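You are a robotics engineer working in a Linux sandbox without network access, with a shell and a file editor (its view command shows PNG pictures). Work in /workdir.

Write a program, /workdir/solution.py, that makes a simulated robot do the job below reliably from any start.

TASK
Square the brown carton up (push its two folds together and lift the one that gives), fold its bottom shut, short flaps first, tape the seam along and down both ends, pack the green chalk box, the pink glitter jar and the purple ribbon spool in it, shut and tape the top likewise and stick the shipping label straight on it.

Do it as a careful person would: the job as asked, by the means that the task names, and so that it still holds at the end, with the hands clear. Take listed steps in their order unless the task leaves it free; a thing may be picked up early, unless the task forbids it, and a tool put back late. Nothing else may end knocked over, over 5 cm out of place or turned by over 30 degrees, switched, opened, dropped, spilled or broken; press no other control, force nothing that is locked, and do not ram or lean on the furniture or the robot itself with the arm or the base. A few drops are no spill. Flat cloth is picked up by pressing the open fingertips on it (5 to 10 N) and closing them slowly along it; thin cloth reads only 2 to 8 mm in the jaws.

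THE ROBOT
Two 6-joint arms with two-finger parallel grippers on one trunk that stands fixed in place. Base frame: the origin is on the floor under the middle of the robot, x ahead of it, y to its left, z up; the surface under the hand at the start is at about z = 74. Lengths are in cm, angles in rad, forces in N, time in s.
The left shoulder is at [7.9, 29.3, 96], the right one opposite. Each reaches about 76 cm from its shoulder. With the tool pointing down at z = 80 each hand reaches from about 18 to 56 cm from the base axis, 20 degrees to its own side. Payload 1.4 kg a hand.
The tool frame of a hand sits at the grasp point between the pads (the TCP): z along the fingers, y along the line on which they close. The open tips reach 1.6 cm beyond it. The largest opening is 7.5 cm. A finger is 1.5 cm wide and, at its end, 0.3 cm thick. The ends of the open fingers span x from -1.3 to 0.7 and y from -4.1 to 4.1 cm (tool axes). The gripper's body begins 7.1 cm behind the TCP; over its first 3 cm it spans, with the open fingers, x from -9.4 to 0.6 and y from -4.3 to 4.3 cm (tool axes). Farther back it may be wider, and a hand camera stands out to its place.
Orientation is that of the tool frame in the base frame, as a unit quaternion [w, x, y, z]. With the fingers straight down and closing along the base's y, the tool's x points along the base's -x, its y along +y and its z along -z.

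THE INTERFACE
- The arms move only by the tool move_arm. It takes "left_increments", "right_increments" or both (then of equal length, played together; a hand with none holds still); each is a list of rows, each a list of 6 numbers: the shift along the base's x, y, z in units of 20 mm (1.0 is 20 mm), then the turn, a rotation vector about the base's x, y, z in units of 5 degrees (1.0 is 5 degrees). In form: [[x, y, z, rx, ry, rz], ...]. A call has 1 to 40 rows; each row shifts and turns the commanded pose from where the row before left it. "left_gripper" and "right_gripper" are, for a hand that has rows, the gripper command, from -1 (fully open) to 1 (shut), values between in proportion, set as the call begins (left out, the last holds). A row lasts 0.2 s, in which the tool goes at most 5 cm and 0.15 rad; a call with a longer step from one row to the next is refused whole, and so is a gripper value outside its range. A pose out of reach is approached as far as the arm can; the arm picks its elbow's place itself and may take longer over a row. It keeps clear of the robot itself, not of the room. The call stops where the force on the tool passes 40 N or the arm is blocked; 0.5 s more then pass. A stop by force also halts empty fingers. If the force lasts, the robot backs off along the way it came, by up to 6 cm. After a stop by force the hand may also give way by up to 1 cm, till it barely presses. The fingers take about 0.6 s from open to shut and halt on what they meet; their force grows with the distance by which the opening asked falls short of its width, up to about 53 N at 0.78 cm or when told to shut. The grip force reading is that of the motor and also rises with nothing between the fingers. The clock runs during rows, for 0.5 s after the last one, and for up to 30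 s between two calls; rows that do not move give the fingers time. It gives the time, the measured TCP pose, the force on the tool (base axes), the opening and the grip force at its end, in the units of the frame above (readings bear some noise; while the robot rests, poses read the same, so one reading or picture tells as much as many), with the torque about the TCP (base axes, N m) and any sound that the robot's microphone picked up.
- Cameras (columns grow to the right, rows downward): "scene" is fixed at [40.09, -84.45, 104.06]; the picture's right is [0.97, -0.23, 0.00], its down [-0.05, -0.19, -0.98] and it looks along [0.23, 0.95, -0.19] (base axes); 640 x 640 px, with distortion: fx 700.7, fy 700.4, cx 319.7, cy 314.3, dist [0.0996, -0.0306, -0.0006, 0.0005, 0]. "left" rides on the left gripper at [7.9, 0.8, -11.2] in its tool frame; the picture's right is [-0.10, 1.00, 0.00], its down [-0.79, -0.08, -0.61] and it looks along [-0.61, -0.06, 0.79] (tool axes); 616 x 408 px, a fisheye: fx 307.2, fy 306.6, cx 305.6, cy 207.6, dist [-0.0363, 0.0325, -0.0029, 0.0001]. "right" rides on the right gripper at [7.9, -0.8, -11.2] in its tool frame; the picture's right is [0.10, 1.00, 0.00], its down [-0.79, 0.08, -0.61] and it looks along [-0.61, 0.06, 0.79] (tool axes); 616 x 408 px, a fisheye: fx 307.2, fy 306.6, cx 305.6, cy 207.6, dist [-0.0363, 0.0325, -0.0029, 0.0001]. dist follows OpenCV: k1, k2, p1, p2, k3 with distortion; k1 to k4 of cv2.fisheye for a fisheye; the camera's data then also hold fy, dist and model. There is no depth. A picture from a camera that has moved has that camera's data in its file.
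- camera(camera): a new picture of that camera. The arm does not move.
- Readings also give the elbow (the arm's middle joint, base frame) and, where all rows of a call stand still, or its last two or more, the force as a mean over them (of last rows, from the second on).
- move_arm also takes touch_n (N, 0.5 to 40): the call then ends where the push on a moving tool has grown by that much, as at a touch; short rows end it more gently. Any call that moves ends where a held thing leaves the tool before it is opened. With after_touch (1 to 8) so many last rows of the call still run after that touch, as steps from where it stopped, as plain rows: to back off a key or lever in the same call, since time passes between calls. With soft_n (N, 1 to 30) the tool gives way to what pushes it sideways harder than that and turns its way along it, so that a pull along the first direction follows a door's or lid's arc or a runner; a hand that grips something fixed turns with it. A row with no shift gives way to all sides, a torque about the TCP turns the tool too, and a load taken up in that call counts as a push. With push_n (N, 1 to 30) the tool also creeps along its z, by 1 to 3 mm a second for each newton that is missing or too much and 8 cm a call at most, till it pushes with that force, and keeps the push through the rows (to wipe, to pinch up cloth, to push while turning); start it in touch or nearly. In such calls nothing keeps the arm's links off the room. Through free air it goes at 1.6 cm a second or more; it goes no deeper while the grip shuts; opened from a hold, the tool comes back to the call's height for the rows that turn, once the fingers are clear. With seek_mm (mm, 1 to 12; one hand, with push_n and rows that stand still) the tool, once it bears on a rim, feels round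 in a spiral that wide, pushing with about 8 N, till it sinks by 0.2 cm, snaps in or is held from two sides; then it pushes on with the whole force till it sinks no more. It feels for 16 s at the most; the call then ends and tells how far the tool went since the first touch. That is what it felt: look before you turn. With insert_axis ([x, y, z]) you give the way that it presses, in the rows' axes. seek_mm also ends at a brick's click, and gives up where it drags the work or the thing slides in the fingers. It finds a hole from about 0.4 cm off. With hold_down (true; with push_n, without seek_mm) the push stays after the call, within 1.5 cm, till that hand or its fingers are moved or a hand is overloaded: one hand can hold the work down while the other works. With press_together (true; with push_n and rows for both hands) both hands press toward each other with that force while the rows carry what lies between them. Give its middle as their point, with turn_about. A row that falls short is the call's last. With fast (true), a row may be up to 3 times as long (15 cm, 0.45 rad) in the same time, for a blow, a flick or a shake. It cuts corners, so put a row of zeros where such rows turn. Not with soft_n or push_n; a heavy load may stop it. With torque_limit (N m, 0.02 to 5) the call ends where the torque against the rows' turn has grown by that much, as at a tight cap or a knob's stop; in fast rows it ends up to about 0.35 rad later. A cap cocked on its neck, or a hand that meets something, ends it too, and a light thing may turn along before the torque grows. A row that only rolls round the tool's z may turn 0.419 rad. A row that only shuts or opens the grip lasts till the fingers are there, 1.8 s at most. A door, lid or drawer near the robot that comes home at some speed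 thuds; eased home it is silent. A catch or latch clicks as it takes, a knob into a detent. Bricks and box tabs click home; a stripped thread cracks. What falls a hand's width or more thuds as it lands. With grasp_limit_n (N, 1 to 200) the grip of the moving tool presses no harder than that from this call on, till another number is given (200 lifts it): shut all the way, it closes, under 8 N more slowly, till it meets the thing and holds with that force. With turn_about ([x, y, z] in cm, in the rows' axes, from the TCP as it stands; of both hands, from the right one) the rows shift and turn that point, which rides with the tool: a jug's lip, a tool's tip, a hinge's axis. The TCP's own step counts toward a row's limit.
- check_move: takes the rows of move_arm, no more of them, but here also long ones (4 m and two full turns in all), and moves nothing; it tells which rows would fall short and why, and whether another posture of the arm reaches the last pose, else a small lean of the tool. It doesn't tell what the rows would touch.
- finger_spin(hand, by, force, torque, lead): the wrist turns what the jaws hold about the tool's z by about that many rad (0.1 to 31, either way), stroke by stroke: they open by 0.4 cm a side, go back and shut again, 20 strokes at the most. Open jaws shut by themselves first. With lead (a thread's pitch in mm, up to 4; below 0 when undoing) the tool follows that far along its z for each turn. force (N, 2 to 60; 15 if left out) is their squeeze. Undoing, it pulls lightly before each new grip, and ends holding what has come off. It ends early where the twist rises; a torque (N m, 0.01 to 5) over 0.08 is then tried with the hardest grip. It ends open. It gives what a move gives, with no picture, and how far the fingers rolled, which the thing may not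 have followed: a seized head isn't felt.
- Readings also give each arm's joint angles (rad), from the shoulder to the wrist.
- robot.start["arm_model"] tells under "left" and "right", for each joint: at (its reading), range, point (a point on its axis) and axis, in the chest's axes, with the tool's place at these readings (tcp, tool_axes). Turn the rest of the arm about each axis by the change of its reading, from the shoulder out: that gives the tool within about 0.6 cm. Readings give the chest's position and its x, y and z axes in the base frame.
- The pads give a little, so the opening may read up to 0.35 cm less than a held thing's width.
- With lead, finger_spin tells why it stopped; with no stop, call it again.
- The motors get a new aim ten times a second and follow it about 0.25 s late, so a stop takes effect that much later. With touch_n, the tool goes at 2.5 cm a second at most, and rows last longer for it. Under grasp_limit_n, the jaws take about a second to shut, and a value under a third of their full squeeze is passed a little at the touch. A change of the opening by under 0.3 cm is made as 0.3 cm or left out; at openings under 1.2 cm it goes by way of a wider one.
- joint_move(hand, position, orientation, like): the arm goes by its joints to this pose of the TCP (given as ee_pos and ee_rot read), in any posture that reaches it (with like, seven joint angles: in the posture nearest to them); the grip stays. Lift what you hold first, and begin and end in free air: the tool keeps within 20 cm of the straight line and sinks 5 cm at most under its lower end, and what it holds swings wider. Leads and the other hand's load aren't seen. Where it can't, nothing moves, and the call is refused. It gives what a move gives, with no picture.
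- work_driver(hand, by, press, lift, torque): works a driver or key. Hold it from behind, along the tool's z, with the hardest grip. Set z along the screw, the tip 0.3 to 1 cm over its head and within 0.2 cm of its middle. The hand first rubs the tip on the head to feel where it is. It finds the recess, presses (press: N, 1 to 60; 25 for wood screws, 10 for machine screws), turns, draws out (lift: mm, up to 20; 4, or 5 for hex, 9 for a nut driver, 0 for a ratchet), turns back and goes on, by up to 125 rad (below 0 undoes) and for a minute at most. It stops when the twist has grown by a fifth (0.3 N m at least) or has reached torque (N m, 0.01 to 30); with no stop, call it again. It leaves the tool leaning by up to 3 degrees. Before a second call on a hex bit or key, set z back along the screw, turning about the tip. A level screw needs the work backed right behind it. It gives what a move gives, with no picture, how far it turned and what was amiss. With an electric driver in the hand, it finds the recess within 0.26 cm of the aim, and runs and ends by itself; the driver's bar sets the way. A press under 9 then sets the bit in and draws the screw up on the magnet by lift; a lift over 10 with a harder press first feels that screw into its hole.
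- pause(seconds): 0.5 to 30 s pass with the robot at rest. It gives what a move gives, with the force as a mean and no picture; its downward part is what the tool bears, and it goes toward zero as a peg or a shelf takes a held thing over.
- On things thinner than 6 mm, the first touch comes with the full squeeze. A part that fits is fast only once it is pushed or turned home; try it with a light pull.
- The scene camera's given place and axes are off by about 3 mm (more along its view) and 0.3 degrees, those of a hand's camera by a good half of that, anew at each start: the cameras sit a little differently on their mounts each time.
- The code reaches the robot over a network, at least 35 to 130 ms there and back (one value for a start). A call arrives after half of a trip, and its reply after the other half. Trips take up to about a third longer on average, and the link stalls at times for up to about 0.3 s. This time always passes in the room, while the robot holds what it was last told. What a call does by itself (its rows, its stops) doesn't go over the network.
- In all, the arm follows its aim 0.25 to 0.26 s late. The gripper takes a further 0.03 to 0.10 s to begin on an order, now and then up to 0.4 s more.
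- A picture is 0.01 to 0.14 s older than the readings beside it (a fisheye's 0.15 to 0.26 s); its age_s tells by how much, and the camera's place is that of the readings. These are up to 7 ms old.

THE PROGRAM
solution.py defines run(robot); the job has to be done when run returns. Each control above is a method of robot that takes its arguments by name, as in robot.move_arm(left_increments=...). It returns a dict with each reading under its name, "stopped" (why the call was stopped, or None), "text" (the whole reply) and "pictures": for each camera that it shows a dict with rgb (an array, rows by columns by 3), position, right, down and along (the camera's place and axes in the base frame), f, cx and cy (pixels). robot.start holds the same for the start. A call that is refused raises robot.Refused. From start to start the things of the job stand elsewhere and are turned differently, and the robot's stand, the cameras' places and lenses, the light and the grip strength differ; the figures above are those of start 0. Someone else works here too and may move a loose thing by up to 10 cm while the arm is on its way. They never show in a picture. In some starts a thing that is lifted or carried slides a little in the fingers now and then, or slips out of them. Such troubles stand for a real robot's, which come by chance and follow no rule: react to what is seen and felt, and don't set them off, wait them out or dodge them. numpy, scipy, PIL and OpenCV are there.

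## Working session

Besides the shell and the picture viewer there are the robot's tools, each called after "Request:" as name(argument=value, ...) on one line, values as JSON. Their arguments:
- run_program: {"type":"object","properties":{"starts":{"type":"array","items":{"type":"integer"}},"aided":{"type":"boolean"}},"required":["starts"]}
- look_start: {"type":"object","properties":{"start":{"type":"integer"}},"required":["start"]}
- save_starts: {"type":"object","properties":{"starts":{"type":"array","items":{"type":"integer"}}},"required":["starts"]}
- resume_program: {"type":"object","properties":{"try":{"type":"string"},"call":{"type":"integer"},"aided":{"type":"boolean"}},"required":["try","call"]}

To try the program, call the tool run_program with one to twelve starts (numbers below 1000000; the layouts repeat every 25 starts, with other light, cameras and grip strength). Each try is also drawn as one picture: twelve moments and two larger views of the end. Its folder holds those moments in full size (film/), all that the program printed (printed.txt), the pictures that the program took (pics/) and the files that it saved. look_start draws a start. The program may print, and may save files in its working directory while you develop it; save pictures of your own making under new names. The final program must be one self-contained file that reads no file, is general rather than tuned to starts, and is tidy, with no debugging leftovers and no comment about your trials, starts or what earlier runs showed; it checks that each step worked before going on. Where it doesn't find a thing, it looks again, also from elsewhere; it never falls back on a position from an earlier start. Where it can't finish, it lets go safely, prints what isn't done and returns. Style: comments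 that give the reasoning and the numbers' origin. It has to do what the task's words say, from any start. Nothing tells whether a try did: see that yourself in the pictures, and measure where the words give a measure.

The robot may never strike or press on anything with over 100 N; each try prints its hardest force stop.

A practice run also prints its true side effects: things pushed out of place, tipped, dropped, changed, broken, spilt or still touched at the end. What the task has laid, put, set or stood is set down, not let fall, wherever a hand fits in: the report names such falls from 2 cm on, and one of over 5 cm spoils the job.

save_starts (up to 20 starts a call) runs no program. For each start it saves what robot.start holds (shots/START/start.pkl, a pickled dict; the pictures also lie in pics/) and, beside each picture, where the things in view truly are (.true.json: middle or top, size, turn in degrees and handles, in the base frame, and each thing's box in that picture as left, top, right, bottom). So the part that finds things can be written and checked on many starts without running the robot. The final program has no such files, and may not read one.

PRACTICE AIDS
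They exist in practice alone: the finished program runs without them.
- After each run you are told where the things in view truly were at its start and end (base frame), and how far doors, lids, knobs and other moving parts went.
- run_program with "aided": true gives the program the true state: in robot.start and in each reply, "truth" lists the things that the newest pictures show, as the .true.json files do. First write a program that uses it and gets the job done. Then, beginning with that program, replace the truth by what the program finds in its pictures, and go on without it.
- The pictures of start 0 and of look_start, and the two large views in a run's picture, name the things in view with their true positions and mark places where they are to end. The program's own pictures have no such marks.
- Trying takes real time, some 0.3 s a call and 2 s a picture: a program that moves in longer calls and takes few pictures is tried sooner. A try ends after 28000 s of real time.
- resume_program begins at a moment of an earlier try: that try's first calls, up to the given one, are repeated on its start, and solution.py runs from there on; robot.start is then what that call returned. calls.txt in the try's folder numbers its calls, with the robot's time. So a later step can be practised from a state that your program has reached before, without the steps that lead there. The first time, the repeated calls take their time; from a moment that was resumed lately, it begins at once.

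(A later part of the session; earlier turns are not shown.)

```bash
cd /workdir; cat src/00_head.py src/10_arm.py src/15_room.py
```

```text
"""Square, tape, pack, seal and label a shipping carton with two soft arms."""
from copy import copy
from itertools import islice, product

import cv2
import numpy as np
from scipy.ndimage import gaussian_filter, map_coordinates, maximum_filter, minimum_filter, uniform_filter
from scipy.optimize import least_squares, minimize
from scipy.signal import fftconvolve
from scipy.spatial.distance import cdist
from scipy.spatial.transform import Rotation

TABLE = 74.0  # height of the work top, cm
SIDES = {"left": 1, "right": -1}  # the sign of y on each arm's side
OTHER = {"left": "right", "right": "left"}


class Trouble(Exception):
    """A step did not work."""


class Halted(Trouble):
    """The robot ended a move early: it met something, or lost what it held."""


# ---------------------------------------------------------------- geometry

def vec(*values):
    return np.array(values, float)


X, Y, Z = np.eye(3)
NO_PUSH = np.zeros(3)
DOWN = np.diag([-1.0, 1.0, -1.0])  # fingers down, closing along the base's y


def unit(v):
    v = np.asarray(v, float)
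    return v / np.linalg.norm(v)


def exp(v):
    """Rotation matrix of a rotation vector (rad)."""
    return cv2.Rodrigues(np.asarray(v, float).copy())[0]


def log(R):
    return Rotation.from_matrix(R).as_rotvec()


def rot(axis, degrees):
    return exp(unit(axis) * np.radians(degrees))


def sind(degrees):
    return np.sin(np.radians(degrees))


def cosd(degrees):
    return np.cos(np.radians(degrees))


def heading(v):
    return np.degrees(np.arctan2(v[1], v[0]))


def wrap(degrees, period=360.0):
    return (degrees + period / 2) % period - period / 2


def axes(z, x=None, y=None):
    """Tool orientation with the fingers along z, and x (or y) as near as can be to the one given."""
    z = unit(z)
    if x is not None:
        x = unit(x - z * (x @ z))
        return np.column_stack([x, np.cross(z, x), z])
    y = unit(y - z * (y @ z))
    return np.column_stack([np.cross(y, z), y, z])


class Pose:
    """A frame: origin p and axes R (columns). a @ b chains frames; a(points) maps points."""

    def __init__(self, p=(0, 0, 0), R=np.eye(3)):
        self.p, self.R = np.array(p, float), np.array(R, float)

    def __matmul__(self, other):
        return Pose(self(other.p), self.R @ other.R)

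    def __call__(self, points):
        return np.asarray(points, float) @ self.R.T + self.p

    def __add__(self, shift):
        return Pose(self.p + shift, self.R)

    def inv(self):
        return Pose(-self.R.T @ self.p, self.R.T)

    def turned(self, R, about):
        return Pose(about + R @ (self.p - about), R @ self.R)

    def toward(self, other, t):
        return Pose(self.p + t * (other.p - self.p), exp(t * log(other.R @ self.R.T)) @ self.R)


TIP = vec(-0.1, 0, 1.6)  # middle of the shut fingertips in the tool frame


def tip_at(point, R, tip=TIP):
    """The tool pose that has its fingertips (or another point of it) at point."""
    return Pose(point - R @ tip, R)


def aslant(bearing, lean):
    """Tool axes with the fingers down and the camera's side toward bearing; the hand leans that
    way by lean degrees."""
    out = rot(Z, bearing) @ X
    return axes(-out * sind(lean) - Z * cosd(lean), x=out)


def flat(x, y, yaw, z=TABLE):
    return Pose((x, y, z), rot(Z, yaw))


def numbers_of(pose):
    """x, y and heading of a level frame."""
    return vec(*pose.p[:2], heading(pose.R[:, 0]))


def alike(a, b, cm, degrees):
    return np.linalg.norm(a.p - b.p) < cm and np.degrees(np.linalg.norm(log(a.R @ b.R.T))) < degrees


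# ---------------------------------------------------------------- the arms
# Link lengths and joint ranges are those of robot.start["arm_model"], reduced to
# the six joints that move: turret, shoulder, elbow, wrist pitch, wrist swing, roll.

UPPER, FORE, FORE_BEND = 26.4, np.hypot(24.5, 6.0), np.arctan2(6.0, 24.5)
WRIST, HAND, HAND_SIDE = 7.4, 16.63, 4.4
LOW = vec(-2.583, -1.536, 0.035, -1.536, 0.035, -2.059)
HIGH = vec(3.019, 2.059, 3.054, 1.536, 3.107, 2.059)
AHEAD = np.array([[0, 0, 1.0], [0, 1, 0], [-1, 0, 0]])  # the tool with a straight wrist
# The servos act as springs (N m/rad: force reading against lag) with dry friction
# (N m: lag at rest times stiffness). Both are fed forward.
STIFFNESS = vec(80, 80, 80, 10, 10, 10)
FRICTION = vec(0.33, 1.05, 0.8, 0.105, 0.095, 0.07)
# Beyond the encoders the links bend (rad per N m) and have a little play (rad).
BENDING = np.radians([0.1, 0.11, 0.06, 0.45, 0.45, 0.45])
PLAY = np.radians([0.16, 0.04, 0.04, 0.03, 0.07, 0.0])
CAMERA = vec(7.9, 0, -11.2)  # about where a hand's camera sits in the tool frame


def inverse(side, pose):
    """Joint angles for a tool pose, and how far (rad) they are from any limit (< 0: no reach)."""
    g, R = SIDES[side], pose.R
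    w = pose.p - HAND * R[:, 2] - HAND_SIDE * R[:, 0] - (6, 30 * g, 96)
    turret = np.arctan2(w[1], w[0])
    c, s = np.cos(turret), np.sin(turret)
    M = np.array([[c, s, 0], [-s, c, 0], [0, 0, 1]]) @ R @ AHEAD.T
    swing, roll = np.arcsin(np.clip(M[1, 0], -1, 1)), np.arctan2(-M[1, 2], M[1, 1])
    pitch = (np.arctan2(-M[2, 0], M[0, 0]) + np.pi / 2) % (2 * np.pi) - np.pi / 2
    r, h = np.hypot(w[0], w[1]) - 2 - WRIST * np.cos(pitch), w[2] + WRIST * np.sin(pitch)
    span = np.hypot(r, h)
    bend = np.arccos(np.clip((span ** 2 - UPPER ** 2 - FORE ** 2) / (2 * UPPER * FORE), -1, 1))
    shoulder = np.arctan2(r, h) - np.arctan2(FORE * np.sin(bend), UPPER + FORE * np.cos(bend))
    elbow = bend + FORE_BEND
    q = vec(-g * turret, shoulder, elbow, pitch + np.pi / 2 - shoulder - elbow,
            np.pi / 2 + g * swing, -g * roll)
    return q, min((q - LOW).min(), (HIGH - q).min(), (UPPER + FORE - span) / 10)


def chain(side, q):
    """The tool pose, and a point on each joint's axis and its direction."""
    g = SIDES[side]
    out, across = vec(np.cos(q[0]), -g * np.sin(q[0]), 0), vec(g * np.sin(q[0]), np.cos(q[0]), 0)
    base = vec(6, 30 * g, 96)
    shoulder = base + 2 * out
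    elbow = shoulder + UPPER * (np.sin(q[1]) * out + np.cos(q[1]) * Z)
    lean = q[1] + q[2] - FORE_BEND
    wrist = elbow + FORE * (np.sin(lean) * out + np.cos(lean) * Z)
    lean = q[1] + q[2] + q[3]
    ahead = np.sin(lean) * out + np.cos(lean) * Z
    up = np.cross(ahead, across)
    hub = wrist + WRIST * ahead
    z = np.sin(q[4]) * ahead - g * np.cos(q[4]) * across
    y0 = np.cross(up, z)
    x, y = -np.cos(q[5]) * up - g * np.sin(q[5]) * y0, np.cos(q[5]) * y0 - g * np.sin(q[5]) * up
    pose = Pose(hub + HAND * z + HAND_SIDE * x, np.column_stack([x, y, z]))
    return (pose, np.array([base, shoulder, elbow, wrist, hub, hub]),
            np.array([-g * Z, across, across, across, g * up, -g * z]))


def forward(side, q):
    return chain(side, q)[0]


def torques(side, q, force, point):
    """Joint torques (N m) of a force (N, base axes) at a point of the tool (tool frame)."""
    pose, points, directions = chain(side, q)
    return (np.cross(pose(point) - points, force) * directions).sum(1) / 100


def own_weight(side, q):
    """Joint torques of the arm's own weight; rough masses, as they only scale BENDING."""
    pose, points, directions = chain(side, q)
    places = [points[1:3].mean(0), points[2:4].mean(0), points[3:5].mean(0), points[4],
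              points[4] + 7 * pose.R[:, 2]]
    total = np.zeros(6)
    for carried_by, mass, place in zip((2, 3, 4, 4, 6), (1.4, 1.0, 0.45, 0.35, 0.75), places):
        moment = (np.cross(place - points, -9.81 * mass * Z) * directions).sum(1) / 100
        total[:carried_by] += moment[:carried_by]
    return total


class Arm:
    """One arm: what it is told, where it is meant to be, and how its readings err."""

    def __init__(self, side):
        self.side = side
        self.error = np.zeros(15)  # joint zeros (rad), hand mount (cm, rad), arm's foot (cm)
        self.told = None  # the robot's commanded pose
        self.aim = None  # where the tool is truly meant to be
        self.read = None  # joint readings at the last reply
        self.way = np.zeros(6)  # way in which each joint last went, -1 to 1
        self.trim = np.zeros(6)  # what settling has added to the joint commands
        self.weight, self.weight_at = 0.0, np.zeros(3)  # N, and its place in the tool frame
        self.holds = None  # the name of what the hand carries, and the grip on it
        self.held = np.zeros((0, 4))  # balls (tool frame) round that
        self.push, self.push_at = np.zeros(3), TIP  # force that the tool is to exert

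    def load(self, q, push):
        return (torques(self.side, q, -self.weight * Z, self.weight_at)
                - torques(self.side, q, push, self.push_at))

    def flex(self, q, push):
        return BENDING * (own_weight(self.side, q) + self.load(q, push)) - PLAY * self.way

    def true_pose(self, q, flex, error=None):
        e = self.error if error is None else error
        return forward(self.side, q + e[:6] + flex) @ Pose(e[6:9], exp(e[9:12])) + e[12:]

    def where(self):
        return self.true_pose(self.read, self.flex(self.read, self.push))

    def joints(self, pose, push=None):
        """The readings at which the tool is truly at pose, and their margin to the limits."""
        e = self.error
        q, margin = inverse(self.side, (pose + -e[12:]) @ Pose(e[6:9], exp(e[9:12])).inv())
        reach = margin if q[2] < FORE_BEND + 0.6 else 1.0
        q = q - e[:6] - self.flex(q, self.push if push is None else push)
        return q, min(reach, (q - LOW).min(), (HIGH - q).min())

    def command(self, q, push):
        """Joint commands that hold the readings q against friction and load."""
        return q + self.trim + (FRICTION * self.way - self.load(q, push)) / STIFFNESS


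class Rig:
    """Moves both arms in true coordinates."""

    def __init__(self, robot):
        self.robot = robot
        self.arms = {side: Arm(side) for side in SIDES}
        self.things = {}  # name -> where each thing was last seen or put
        self.room = {}  # name -> the block that it takes up
        self.greys = {}  # camera -> the table's colour in its last picture
        self.scene_error = Pose()  # where the fixed camera is, from where it is said to be
        self.sounds = ""  # all that the microphone has picked up
        self.take(robot.start)
        for side, arm in self.arms.items():
            arm.told, arm.aim = self.reading(side), arm.where()

    def reading(self, side):
        w, x, y, z = self.reply[side + "_ee_rot"]
        return Pose(self.reply[side + "_ee_pos"], Rotation.from_quat([x, y, z, w]).as_matrix())

    def take(self, reply):
        self.reply = reply
        self.sounds += " ".join(str(text) for name, text in reply.items() if "sound" in name)
        for side, arm in self.arms.items():
            arm.read = inverse(side, self.reading(side))[0]

    def where(self, side):
        return self.arms[side].where()

    def aim(self, side):
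        return self.arms[side].aim

    def gap(self, side):
        return self.reply[side + "_finger_gap"]

    def margin(self, side, pose):
        return self.arms[side].joints(pose)[1]

    def play(self, paths, gaps=None, pushes=None, rest=0, **options):
        """Runs paths (side -> a pose for each row). gaps: jaw openings, cm. pushes: forces that
        the tools are to exert by the last row."""
        count = max(len(path) for path in paths.values())
        told = {}
        for side, path in paths.items():
            arm = self.arms[side]
            first, last = arm.push, np.asarray((pushes or {}).get(side, arm.push), float)
            before, told[side] = arm.joints(arm.aim)[0], []
            for k in range(count + rest):
                push = first + (last - first) * min(1, (k + 1) / count)
                q = arm.joints(path[min(k, len(path) - 1)], push)[0]
                arm.way = np.clip(arm.way + (q - before) / 0.002, -1, 1)
                before = q
                told[side].append(forward(side, np.clip(arm.command(q, push), LOW + 0.015, HIGH - 0.015)))
            arm.aim, arm.push = path[-1], last
        self.send(told, gaps, **options)

    def send(self, told, gaps=None, **options):
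        rows = {side: [] for side in told}
        for poses in zip(*told.values()):
            steps = {}
            for side, pose in zip(told, poses):
                arm = self.arms[side]
                steps[side] = np.r_[pose.p - arm.told.p, log(pose.R @ arm.told.R.T)]
                arm.told = pose
            # A row may go 5 cm and 0.15 rad at most; longer ones are split.
            parts = max(int(max(np.linalg.norm(s[:3]) / 4.9, np.linalg.norm(s[3:]) / 0.148)) + 1
                        for s in steps.values())
            for side, step in steps.items():
                rows[side] += [(np.r_[step[:3] / 2, np.degrees(step[3:]) / 5] / parts).tolist()] * parts
        for first in range(0, len(rows[side]), 40):
            call = dict(options)
            for side in told:
                call[side + "_increments"] = rows[side][first:first + 40]
                if gaps and gaps.get(side) is not None:
                    call[side + "_gripper"] = float(np.clip(1 - 2 * gaps[side] / 7.5, -1, 1))
            self.take(self.robot.move_arm(**call))
            why = self.reply["stopped"] or " ".join(
                str(text) for name, text in self.reply.items() if "out of reach" in name)
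            if why:
                # The robot has moved its commanded pose back to the tool.
                for side in told:
                    arm = self.arms[side]
                    arm.told, arm.trim, arm.way = self.reading(side), np.zeros(6), np.zeros(6)
                    arm.aim = arm.where()
                raise Halted(why)

    def line(self, side, *poses, speed=2.0, spin=0.1, start=None):
        """Straight path through poses, at speed cm and spin rad a row."""
        path, a = [], start or self.aim(side)
        for b in poses:
            n = int(np.ceil(max(np.linalg.norm(b.p - a.p) / speed, np.linalg.norm(log(b.R @ a.R.T)) / spin, 1)))
            path += [a.toward(b, k / n) for k in range(1, n + 1)]
            a = b
        return path

    def swing(self, side, pose, speed=3.5, spin=0.13, start=None):
        """Path on which the joints turn evenly: it never leaves their ranges."""
        a, b = inverse(side, start or self.aim(side))[0], inverse(side, pose)[0]
        fine = [forward(side, a + (b - a) * t) for t in np.linspace(0, 1, 9)]
        n = 8 * max(max(np.linalg.norm(v.p - u.p) / speed, np.linalg.norm(log(v.R @ u.R.T)) / spin)
                    for u, v in zip(fine, fine[1:]))
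        n = max(1, int(np.ceil(n)))
        return [forward(side, a + (b - a) * k / n) for k in range(1, n)] + [pose]

    def go(self, side, *poses, speed=2.0, spin=0.1, gap=None, push=None, **options):
        self.play({side: self.line(side, *poses, speed=speed, spin=spin)}, {side: gap},
                         None if push is None else {side: push}, **options)

    def shift(self, side, by, **options):
        self.go(side, self.aim(side) + np.asarray(by, float), **options)

    def grip(self, side, gap, **options):
        self.play({side: [self.aim(side)]}, {side: gap}, rest=2, **options)

    def lag(self, side, point=TIP):
        """How far a point of the tool is from where it is meant to be."""
        return self.where(side)(point) - self.aim(side)(point)

    def settle(self, *sides, within=0.12, point=TIP, tries=3):
        """In free air: trims the joint commands till the tools are where they are meant to be."""
        for _ in range(tries):
            told = {}
            for side in sides:
                if np.linalg.norm(self.lag(side, point)) > within:
                    arm = self.arms[side]
                    q = arm.joints(arm.aim)[0]
                    miss = q - arm.read
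                    way = np.where(np.abs(miss) > 0.0015, np.sign(miss), arm.way)
                    # A joint that must go on is told to go farther; one that must turn back
                    # has its friction fed the other way, and keeps half of what it overshot.
                    arm.trim += np.where(np.abs(miss) > 0.0015, np.where(way * arm.way > 0, 1.0, 0.3), 0) * miss
                    arm.way = way
                    told[side] = [forward(side, np.clip(arm.command(q, arm.push), LOW + 0.015, HIGH - 0.015))] * 2
            if not told:
                break
            self.send(told)

    def look(self, name):
        """A picture, with a hand camera's place made good by the arm's calibration."""
        picture = self.robot.camera(camera=name)["pictures"][name]
        view = View(picture, self.arms.get(name), self.reading(name) if name in SIDES else None)
        if name not in SIDES:
            view.pose = view.pose @ self.scene_error
        for side, arm in self.arms.items():
            hand = placed(self.where(side), hand_balls(self.gap(side)))
            links, count = arm_balls(side, arm.read, np.zeros((0, 4))), len(FINGER_BALLS)
            view.hide([hand[:count], hand[count:2 * count], hand[2 * count:2 * count + 9], placed(self.where(side), arm.held)])
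            if side != name:
                view.hide([hand[2 * count:], links[:4], links[3:10], links[9:]])
        view.balance(self.greys.get(name))
        self.greys[name] = view.grey
        return view


# ---------------------------------------------------------------- keeping clear
# Arms are clouds of balls (x, y, z, radius), measured on pictures of one hand taken by the
# other; everything else is a block: a pose and half sizes.

PALM_BALLS = np.array([(x, y, -7.4, 1.9) for x in (-0.8, -4.3, -7.8) for y in (-2.9, 0, 2.9)]
                      + [(-4.4, 0, z, 3.1) for z in (-10.5, -13.5, -16.5)]
                      + [(-7.5, 0, -10, 2.0), (1, 0, -12.5, 1), (3.5, 0, -12.5, 1), (6, 0, -12.5, 1), (8.7, 0, -12.2, 2.0)])
FINGER_BALLS = np.array([(0.2, 0.1, 1.1, 0.5), (-0.8, 0.1, 1.1, 0.5), (-0.1, 0.3, -0.3, 0.85), (-1.5, 0.3, -0.3, 0.85),
                         (-0.4, 0.7, -2.2, 1.2), (-2.6, 0.7, -2.2, 1.2), (-0.6, 1.2, -5, 1.5), (-3, 1.2, -4.7, 1.5),
                         (-5.6, 1.2, -5.3, 1.5), (-8.1, 1.2, -6, 1.5)])
# The slab that carries both arms, with the margin that the robot keeps from it, their turrets and the table.
FIXED = {"stand": (Pose((2, 0, 86.5)), vec(12.7, 42, 3.5)), "table": (Pose((60, 0, TABLE - 20)), vec(40, 99, 20)),
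         **{side + " turret": (Pose((7, 30 * g, 95)), vec(7, 7, 7)) for side, g in SIDES.items()}}


def hand_balls(gap):
    finger = FINGER_BALLS + (0, gap / 2, 0, 0)
    return np.vstack([finger, finger * (1, -1, 1, 1), PALM_BALLS])


def placed(pose, balls):
    return np.column_stack([pose(balls[:, :3]), balls[:, 3]])


def arm_balls(side, q, hand):
    """The hand's balls (tool frame), placed, then 4 of the wrist, 6 of the forearm and 4 of the upper
    arm. These are fitted to where check_move says that the arms would meet."""
    pose, (_, shoulder, elbow, wrist, hub, _), directions = chain(side, q)
    motor, end = hub + 6 * SIDES[side] * directions[4], wrist + 2 * unit(np.cross(wrist - elbow, directions[2]))
    links = np.vstack([motor, np.linspace(hub, wrist, 3), np.linspace(end, elbow, 7)[1:], np.linspace(elbow, shoulder, 6)[1:-1]])
    return np.vstack([placed(pose, hand), np.column_stack([links, [3.7, 3.8, 4.4, 5.2] + [3.8] * 10])])


def to_block(balls, pose, half):
    beyond = np.abs((balls[:, :3] - pose.p) @ pose.R) - half
    return (np.linalg.norm(np.maximum(beyond, 0), axis=1) + np.minimum(beyond.max(1), 0) - balls[:, 3]).min()


def to_balls(a, b):
    return (cdist(a[:, :3], b[:, :3]) - a[:, 3:] - b[:, 3]).min()


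def from_trunk(balls):
    return min(to_block(balls, *block) for name, block in FIXED.items() if name != "table")


def clearances(rig, side, gap=None, ignore=()):
    """A function of the joint angles: the distances from that arm to the other and to each block."""
    def balls(side, gap):
        return np.vstack([hand_balls(max(rig.gap(side), gap or 0)), rig.arms[side].held])

    other = OTHER[side]
    hand, there = balls(side, gap), arm_balls(other, inverse(other, rig.aim(other))[0], balls(other, 0))
    blocks = [block for name, block in {**FIXED, **rig.room}.items() if name not in ignore]
    if "other arm" in ignore:
        there = there[-1:]

    def distances(q):
        here = arm_balls(side, q, hand)
        # The wrist stays well ahead of the turret's axis and of the robot: else the posture flips.
        wrist = here[len(hand) + 1:len(hand) + 4, :2] - (6, 30 * SIDES[side])
        ahead = min((wrist @ (np.cos(q[0]), -SIDES[side] * np.sin(q[0]))).min() - 9, wrist[0, 0])
        arms = min(to_balls(here, there), to_balls(here[:len(hand)], here[-4:])) - 1
        return np.array([ahead, arms] + [to_block(here[:-4], *block) for block in blocks])

    return distances


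def route(distances, first, last, raised):
    """Joint angles to pass on a free way: straight, else over the top by way of the raised
    postures (one list for each end), else where two random trees meet."""
    # 2 cm covers the lag of the soft arms; an end that is nearer to something sets its own bound.
    least = np.minimum(2.0, np.minimum(distances(first), distances(last)) - 0.2)

    def free(a, b):
        parts = np.linspace(0, 1, int(np.abs(b - a).max() / 0.05) + 2)[1:]
        return all((distances(a + (b - a) * t) >= least).all() for t in np.r_[parts[::-4], parts])

    trees = [[[end]] + [[end, q] for q in ups if free(end, q)] for end, ups in zip((first, last), raised)]
    ways = sorted((a + b[::-1] for a in trees[0] for b in trees[1]), key=lambda way: np.abs(np.diff(way, axis=0)).sum())
    for way in ways:
        if all(free(a, b) for a, b in zip(way, way[1:])):
            return way[1:]
    random = np.random.default_rng(0)
    for k in range(2000):
        mine, others = trees[k % 2], trees[1 - k % 2]
        branch = mine[random.integers(len(mine))]
        q = branch[-1] + random.normal(0, (0.15, 0.2, 0.2, 0.25, 0.25, 0.25)) + 0.15 * (others[0][0] - branch[-1])
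        q = np.clip(q, LOW + 0.12, HIGH - 0.12)
        if q[2] < FORE_BEND + 0.3 or not free(branch[-1], q):
            continue
        mine.append(branch + [q])
        near = min(others, key=lambda b: np.abs(b[-1] - q).max())
        if free(q, near[-1]):
            way = (mine[-1] + near[::-1])[::1 if k % 2 == 0 else -1]
            kept, i = [], 0
            while i < len(way) - 1:
                i = next(j for j in range(len(way) - 1, i, -1) if j == i + 1 or free(way[i], way[j]))
                kept.append(way[i])
            return kept
    raise Trouble("found no free way for an arm")


def eased(rig, side, pose):
    """pose, leaning toward the shoulder as far as the wrist needs: high up it cannot point down."""
    across = np.cross(pose.p - (6, 30 * SIDES[side], 0), Z)
    leans = (pose.turned(rot(across, angle), pose.p) for angle in range(0, 60, 2))
    return next((lean for lean in leans if rig.margin(side, lean) > 0.08), pose)


def ease(rig, side, poses, gap=7.5, ignore=()):
    """How comfortably an arm takes all these poses: the least of its distance from things (cm)
    and its joints' margin (tenths of a rad)."""
    least = 10 * min(rig.margin(side, pose) for pose in poses)
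    if least > 0:
        distances = clearances(rig, side, gap, ignore)
        least = min(least, *(distances(inverse(side, pose)[0]).min() for pose in poses))
    return least


def rise(rig, side, by, **options):
    rig.go(side, *[eased(rig, side, rig.aim(side) + h * Z) for h in np.linspace(0, by, int(by / 3) + 2)[1:]], **options)


def travel(rig, side, pose, gap=None, rest=0, speed=3.2):
    """Takes one hand to pose through free air."""
    def raised(pose):
        q = inverse(side, pose)[0]
        ups = [inverse(side, pose + rise * Z) for rise in (4, 8, 14, 20)]
        return [up for up, margin in ups if margin > 0.1] + [q - (0, tilt, 0, 0, 0, 0) for tilt in (0.25, 0.5)]

    here, path = rig.aim(side), []
    rig.arms[side].trim = np.zeros(6)  # it held for the last posture only
    for q in route(clearances(rig, side, gap), inverse(side, here)[0], inverse(side, pose)[0], (raised(here), raised(pose))):
        path += rig.swing(side, forward(side, q), speed=speed, start=path[-1] if path else here)
    rig.play({side: path}, {side: gap}, rest=rest)
```

```bash
cd /workdir; cat src/50_flaps.py src/60_tape.py src/90_main.py
```

```text
# ---------------------------------------------------------------- flaps
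# Tool poses are in the carton's lid frame.

def short_flap_tool(side, angle):
    """The tool on a short flap at that angle, 5.4 cm from its crease, and the way it pushes.
    The pads touch, as they grip; the fingers' flanks would slide."""
    inward = -SIDES[side] * X
    along, normal = inward * sind(angle) + Z * cosd(angle), inward * cosd(angle) - Z * sind(angle)
    point = -10.17 * inward - 0.4 * Z + 5.4 * along - 0.2 * normal
    if side == "left":
        return tip_at(point, aslant(0, np.interp(angle, (0, 45, 105, 150), (85, 50, 45, 25)))), normal
    return tip_at(point, aslant(95, np.interp(angle, (90, 150), (25, 22))), vec(0.2, -1.75, 1.6)), normal


def fold_short(rig, carton):
    """Both hands fold both short flaps at once, so that their pushes on the light carton cancel.
    Bent to 150 degrees and held, they spring back to about level."""
    lid = carton.lid()

    def at(side, angle, out=0.0, up=0.0):
        return lid @ (short_flap_tool(side, angle)[0] + vec(SIDES[side] * out, 0, up))

    for side, gap in (("left", 3.0), ("right", 3.5)):
        travel(rig, side, at(side, 0, 1.2, 4), gap=gap)
    confirm(rig, carton)
    rig.play({side: rig.line(side, at(side, 0, 1.2), at(side, 0), speed=0.8) for side in SIDES})
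    now, forces = 0, dict.fromkeys(SIDES, 3.0)
    for goal in (9, 25, 45, 70, 105, 150):
        normals = {side: lid.R @ short_flap_tool(side, goal)[1] for side in SIDES}
        for _ in range(3):
            angles = np.linspace(now, goal, max(3, int((goal - now) / 5)) + 1)[1:]
            rig.play({side: [at(side, angle) for angle in angles] for side in SIDES},
                     pushes={side: forces[side] * normals[side] for side in SIDES})
            # A hand that lags pushes harder: the arm yields 1 cm to 1.2 N across the fingers.
            now, behind = goal, {side: -rig.lag(side) @ normals[side] for side in SIDES}
            for side in SIDES:
                forces[side] = np.clip(forces[side] + np.clip(1.2 * behind[side], -1.5, 2), 1, 10)
            showbox(rig, f'{goal} behind {f1(behind.values())} F {f1(forces.values())}')  # DEV
            if max(behind.values()) < 1.2:
                break
    carton.flaps[:2] = 90
    rig.robot.pause(seconds=8)
    rig.play({side: [at(side, angle) for angle in np.linspace(142, 85, 8)] for side in SIDES}, pushes=dict.fromkeys(SIDES, NO_PUSH))
    rig.play({side: rig.line(side, rig.aim(side) + (3 * Z - 5 * rig.aim(side).R[:, 2])) for side in SIDES})


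def long_flap_tool(g, angle, back=0.0):
    """The left hand pinching the left upper corner of a long flap (g = 1: the near one)."""
    along = -g * Y * sind(angle) + Z * cosd(angle)
    fingers = -X * cosd(17) - along * sind(17)
    return Pose(vec(9.0, 7.15 * g, 0) + 5.4 * along - back * fingers, axes(fingers, x=-along))


def crease_long(rig, carton, g):
    """Rolls a long flap in; it springs back to 40 degrees. A pinch turns it by torque alone,
    where a push from the side would slide the light carton away."""
    k = 2 if g > 0 else 3
    lid, first = carton.lid() @ Pose((7.3 * g * sind(carton.shear), 0, 0)), np.clip(carton.flaps[k], -10, 20)

    def through(*angles):
        return {"left": [lid @ long_flap_tool(g, angle) for angle in np.linspace(*angles)]}

    park(rig, "right")
    travel(rig, "left", lid @ long_flap_tool(g, first, 5), gap=5.0)
    confirm(rig, carton)
    rig.go("left", lid @ long_flap_tool(g, first), speed=1.0)
    rig.grip("left", 0)
    st(rig, 'shut', 'left')  # DEV
    rig.play(through(first, first, 2), pushes={"left": -5 * Z})
    rig.play(through(first, 76, 20), rest=12)
    showbox(rig)  # DEV
    carton.flaps[k] = 40
    rig.play(through(72, 46, 7), pushes={"left": NO_PUSH})
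    rig.grip("left", 3.0)
    rig.go("left", lid @ long_flap_tool(g, 46, 5), speed=1.2)


EDGE = vec(0.5, 0, 1.6)  # the fingertips' straight edge, which touches when the hand leans its way


def holding_tool(z):
    return tip_at(vec(4, 0, z), aslant(0, 40), EDGE)


def hold_shut(rig, carton):
    """Presses both creased long flaps down with the left hand's fingers, one on each."""
    lid = carton.lid()
    travel(rig, "left", lid @ holding_tool(8), gap=7.5)
    confirm(rig, carton)
    rig.go("left", lid @ holding_tool(3.5), speed=0.7)
    rig.go("left", lid @ holding_tool(2), speed=0.4, gap=5.5, push=-4 * Z)
    rig.go("left", lid @ holding_tool(0.2), speed=0.4, gap=4.5, push=-10 * Z)
    st(rig, 'down', 'left'); showbox(rig)  # DEV
    if (rig.where("left")(EDGE) - lid.p)[2] > 1.6:
        raise Trouble("the long flaps do not go down")


# ---------------------------------------------------------------- the tape gun
# Frame: origin on the table under the pressure roller as the gun lies on its side plate,
# x from the handle to the head, y toward the blade and the roll.

ROLLER, MIDPLANE = 1.2, 2.9  # the roller's radius; the height of the gun's middle plane
GUN_WEIGHT, GUN_MIDDLE = 3.5, vec(-12, 5, MIDPLANE)
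GUN_BALLS = np.array([(0, 0, z, 1.4) for z in (-1.6, 0, 1.6)] + [(-3, 1.5, z, 1.8) for z in (-1.2, 1.2)]
                     + [(-10.5 + 2.8 * cosd(t), 6.2 + 2.8 * sind(t), 0, 2.9) for t in range(0, 360, 45)]
                     + [(x, 3.35, 0, 1.9) for x in np.arange(-28.5, -14, 2.5)]) + (0, 0, MIDPLANE, 0)


def on_handle(x, camera_to_head):
    return Pose((x, 3.35, MIDPLANE - 0.4), axes(vec(sind(10), 0, -cosd(10)), y=-Y if camera_to_head else Y))


# Only the second grip lets the wrist lead the gun along the seam, and only the first reaches it at home.
CARRY_GRIP, WORK_GRIP = on_handle(-23, False), on_handle(-19, True)


def burden(rig, grip):
    """Tells the right arm that it bears the gun in this grip, or (None) nothing."""
    arm = rig.arms["right"]
    arm.weight, arm.held, arm.push_at = 0.0, np.zeros((0, 4)), TIP
    arm.holds = grip and ("gun", grip)
    if grip:
        arm.weight, arm.weight_at = GUN_WEIGHT, grip.inv()(GUN_MIDDLE)
        arm.held, arm.push_at = placed(grip.inv(), GUN_BALLS), grip.inv()(MIDPLANE * Z)


def take_gun(rig, grip):
    find(rig, "gun", "right")
    gun, _ = close_in(rig, "right", "gun", lambda gun: grip, 6.0, hover=7)
    rig.go("right", gun @ grip + 3 * Z)
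    rig.settle("right")
    rig.go("right", gun @ grip, speed=0.7)
    rig.grip("right", 0, grasp_limit_n=200)
    st(rig, 'gun', 'right')  # DEV
    if abs(rig.gap("right") - 2.2) > 0.4:
        raise Trouble("missed the gun's handle")
    burden(rig, grip)
    del rig.room["gun"]
    rig.shift("right", 5 * Z, speed=1.0)
    showgun(rig, grip)  # DEV


def lay_gun(rig, place):
    grip = rig.arms["right"].holds[1]
    travel(rig, "right", place @ grip + 4 * Z, speed=2.2)
    rig.settle("right")
    showgun(rig, grip)  # DEV
    rig.go("right", place @ grip, speed=0.6)
    burden(rig, None)
    rig.grip("right", 6.0)
    put(rig, "gun", place)
    rise(rig, "right", 7)


def move_gun(rig, place):
    for _ in range(3):
        if alike(rig.things["gun"], place, 2.5, 8):
            return
        take_gun(rig, CARRY_GRIP)
        lay_gun(rig, place)
        find(rig, "gun", "right")
    raise Trouble("the gun does not come to lie where it should")


def gun_tool(x, z, lean):
    """The tool, in the carton's top frame, with the roller at (x, z) and the handle leaning lean
    degrees the way it goes."""
    along, toward_blade = vec(-sind(lean), 0, -cosd(lean)), vec(-cosd(lean), 0, sind(lean))
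    return Pose((x, 0, z), np.column_stack([along, toward_blade, np.cross(along, toward_blade)])) @ Pose(-MIDPLANE * Z) @ WORK_GRIP


AT_WALL = HALF[0] + ROLLER
TAIL = -4.1  # where the strip ends on each end wall: short of the other seam's strip
BRACE = tip_at(vec(2, -5.6, 0), aslant(-50, 60), EDGE)  # beside the gun's way, on the far flap


def tape_seam(rig, carton):
    """Rolls one strip up the right end, along the seam and down the left end, where the blade cuts
    it. The left hand holds the flaps down, then the carton against the roller's push."""
    top, arm = carton.top(), rig.arms["right"]

    def roll(x, z, lean, ahead, down, speed=0.5, rest=0):
        rig.go("right", top @ gun_tool(x, z, lean), speed=speed, spin=0.05, push=top.R @ vec(ahead, 0, -down), rest=rest)
        at = top.inv()(rig.where("right")(arm.push_at))
        note(f'#{rig.robot.n}', f1((x, z, lean, ahead, down)), 'at', f1(at), 'box', f1((top.inv() @ true_box(rig)).p))  # DEV
        return at

    travel(rig, "right", top @ gun_tool(-15, TAIL, -10), speed=2.2)
    hold_shut(rig, carton)
    rig.settle("right", point=arm.push_at)
    showgun(rig, WORK_GRIP)  # DEV
    # The tape takes from about 2.5 N on.
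    roll(-AT_WALL, TAIL, -10, 0, 0)
    roll(-AT_WALL, TAIL, -10, 3.5, 0, rest=2)
    roll(-AT_WALL, -0.9, -10, 3.5, 0)
    for z in np.arange(-0.5, 2.5, 0.4):
        x = roll(-AT_WALL, z, -10, 3.5, 0)[0]
        if x > -HALF[0]:
            break
    # Over the edge the roller springs forward; it goes on from where it has got to.
    arm.aim, arm.push = top @ gun_tool(x, ROLLER, -10), -4.5 * Z
    roll(-4, ROLLER, -10, 0.3, 5)
    carton.flaps[:] = 90
    rig.play({"left": [rig.aim("left")] * 2}, pushes={"left": NO_PUSH})
    rig.go("left", rig.aim("left") + (3 * Z + 2 * top.R[:, 0]), speed=1)
    rig.go("left", top @ BRACE + 3 * Z, top @ BRACE + 1.5 * Z, gap=0)
    rig.go("left", top @ BRACE, speed=0.5)
    rig.play({"left": [top @ BRACE] * 3}, pushes={"left": -10 * Z})
    roll(2, ROLLER, 20, 0.3, 5)
    roll(9.5, ROLLER, 55, 0.3, 5)
    for x in np.arange(10.2, 14, 0.6):
        if roll(x, ROLLER, 55, 0.3, 5)[2] < 0.3:
            break
    arm.aim, arm.push = top @ gun_tool(AT_WALL, -0.4, 55), NO_PUSH
    roll(AT_WALL, -1.0, 55, -3.5, 0, speed=0.2)
    roll(AT_WALL, TAIL, 55, -3.5, 0.3)
    # Raising the handle by some 20 degrees brings the blade onto the tape.
    roll(AT_WALL, TAIL, 27, -3.5, 0)
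    roll(AT_WALL, TAIL, 27, 0, 0)
    roll(AT_WALL + 3, TAIL, 27, 0, 0)
    roll(AT_WALL + 4, 3, 27, 0, 0, speed=1)
    rig.play({"left": [rig.aim("left")] * 2}, pushes={"left": NO_PUSH})
    rig.shift("left", 5 * Z)
    rig.room["carton"] = carton.block()


# ---------------------------------------------------------------- the job
# Each step looks at what is there and does what is still missing, so it can be taken again.

class Job:
    def __init__(self, rig):
        self.rig, self.carton, self.gun_home = rig, None, None

    def look_round(self):
        survey(self.rig)
        self.gun_home = self.rig.things["gun"]

    def make_room(self):
        rig = self.rig
        self.work, working = choose_work(rig)
        self.packing, packing = choose_packing(rig, self.work)
        self.squaring, squaring = choose_squaring(rig, self.work)
        self.swept = np.vstack([working, packing])
        everything = np.vstack([self.swept, squaring, dots(rig.room["flat carton"])])
        # The nearest things first: they may bar the way to the others.
        for name in sorted(ITEMS, key=lambda name: np.hypot(*(rig.things[name].p[:2] - (6, 30)))):
            clear_item(rig, name, everything, 2)
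        # The gun is turned on the table for the working grip; at once if it is in the way anyhow.
        self.stage, _ = choose("lay the gun", gun_places(rig, self.swept, (CARRY_GRIP, WORK_GRIP)))
        if to_block(squaring, *rig.room["gun"]) < 1.5:
            both = [option for option in gun_places(rig, everything, (CARRY_GRIP, WORK_GRIP)) if option[0] > 0.6]
            aside, _ = choose("lay the gun aside", both or gun_places(rig, everything, [CARRY_GRIP]))
            self.stage = aside if both else self.stage
            move_gun(rig, aside)

    def square(self):
        rig = self.rig
        if "flat carton" in rig.room:
            for _ in range(8):
                if alike(measure_flat(rig), self.squaring, 1.8, 6):
                    break
                drag_flat(rig, self.squaring)
            else:
                raise Trouble("the flat carton does not slide into place")
            self.carton = square_up(rig)
        see_carton(rig, self.carton)

    def stand(self):
        if self.carton.lying:
            stand_up(self.rig, self.carton, self.work)
            see_carton(self.rig, self.carton)

    def fold(self):
        rig, carton = self.rig, self.carton
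        for _ in range(9):
            if carton.flaps[2:].max() < 20 and not alike(carton.place, self.work, 2.5, 7):
                carry_carton(rig, carton, self.work)
            elif carton.flaps[:2].min() < 60:
                fold_short(rig, carton)
            elif carton.flaps[2:].min() < 25:
                crease_long(rig, carton, -1 if carton.flaps[3] < 25 else 1)
            else:
                return
            see_carton(rig, carton)
        raise Trouble("the flaps do not stay folded")

    def tape(self):
        rig, carton = self.rig, self.carton
        park(rig, "left")
        move_gun(rig, self.stage)
        take_gun(rig, WORK_GRIP)
        tape_seam(rig, carton)
        lay_gun(rig, self.stage)
        views = see_carton(rig, carton)
        dump_views(f'tape{int(carton.sealed)}.pkl', views, carton=carton)  # DEV

    def turn_over(self):
        rig, carton = self.rig, self.carton
        for _ in range(5):
            if carton.sealed and not carton.lying:
                return
            # After its first quarter turn its middle lies 3 cm beyond the work place, to end there.
            quarter_turn(rig, carton, self.work if carton.lying else self.work @ Pose(-3 * Y))
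            see_carton(rig, carton)
        raise Trouble("the carton does not turn over")

    def pack(self):
        rig, carton = self.rig, self.carton
        for name in ITEMS:
            if name in rig.things:
                for _ in range(3):
                    if not alike(carton.place, self.packing, 2.5, 8):
                        carry_carton(rig, carton, self.packing)
                        see_carton(rig, carton)
                clear_item(rig, name, dots(rig.room["carton"]), 3)
                pack_item(rig, name, carton)
                see_carton(rig, carton)

    def label(self):
        take_label(self.rig)
        stick_label(self.rig, self.carton)
        views = see_carton(self.rig, self.carton)
        dump_views('labelled.pkl', views, carton=self.carton)  # DEV

    def tidy(self):
        park(self.rig, "left")
        move_gun(self.rig, self.gun_home)
        park(self.rig, "right")


STEPS = [("find the things", Job.look_round), ("make room", Job.make_room), ("square the carton", Job.square),
         ("stand it up", Job.stand), ("fold its bottom", Job.fold), ("tape its bottom", Job.tape),
         ("turn it over", Job.turn_over), ("pack it", Job.pack), ("fold its top", Job.fold), ("tape its top", Job.tape),
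         ("stick the label on", Job.label), ("put the gun back", Job.tidy)]
```

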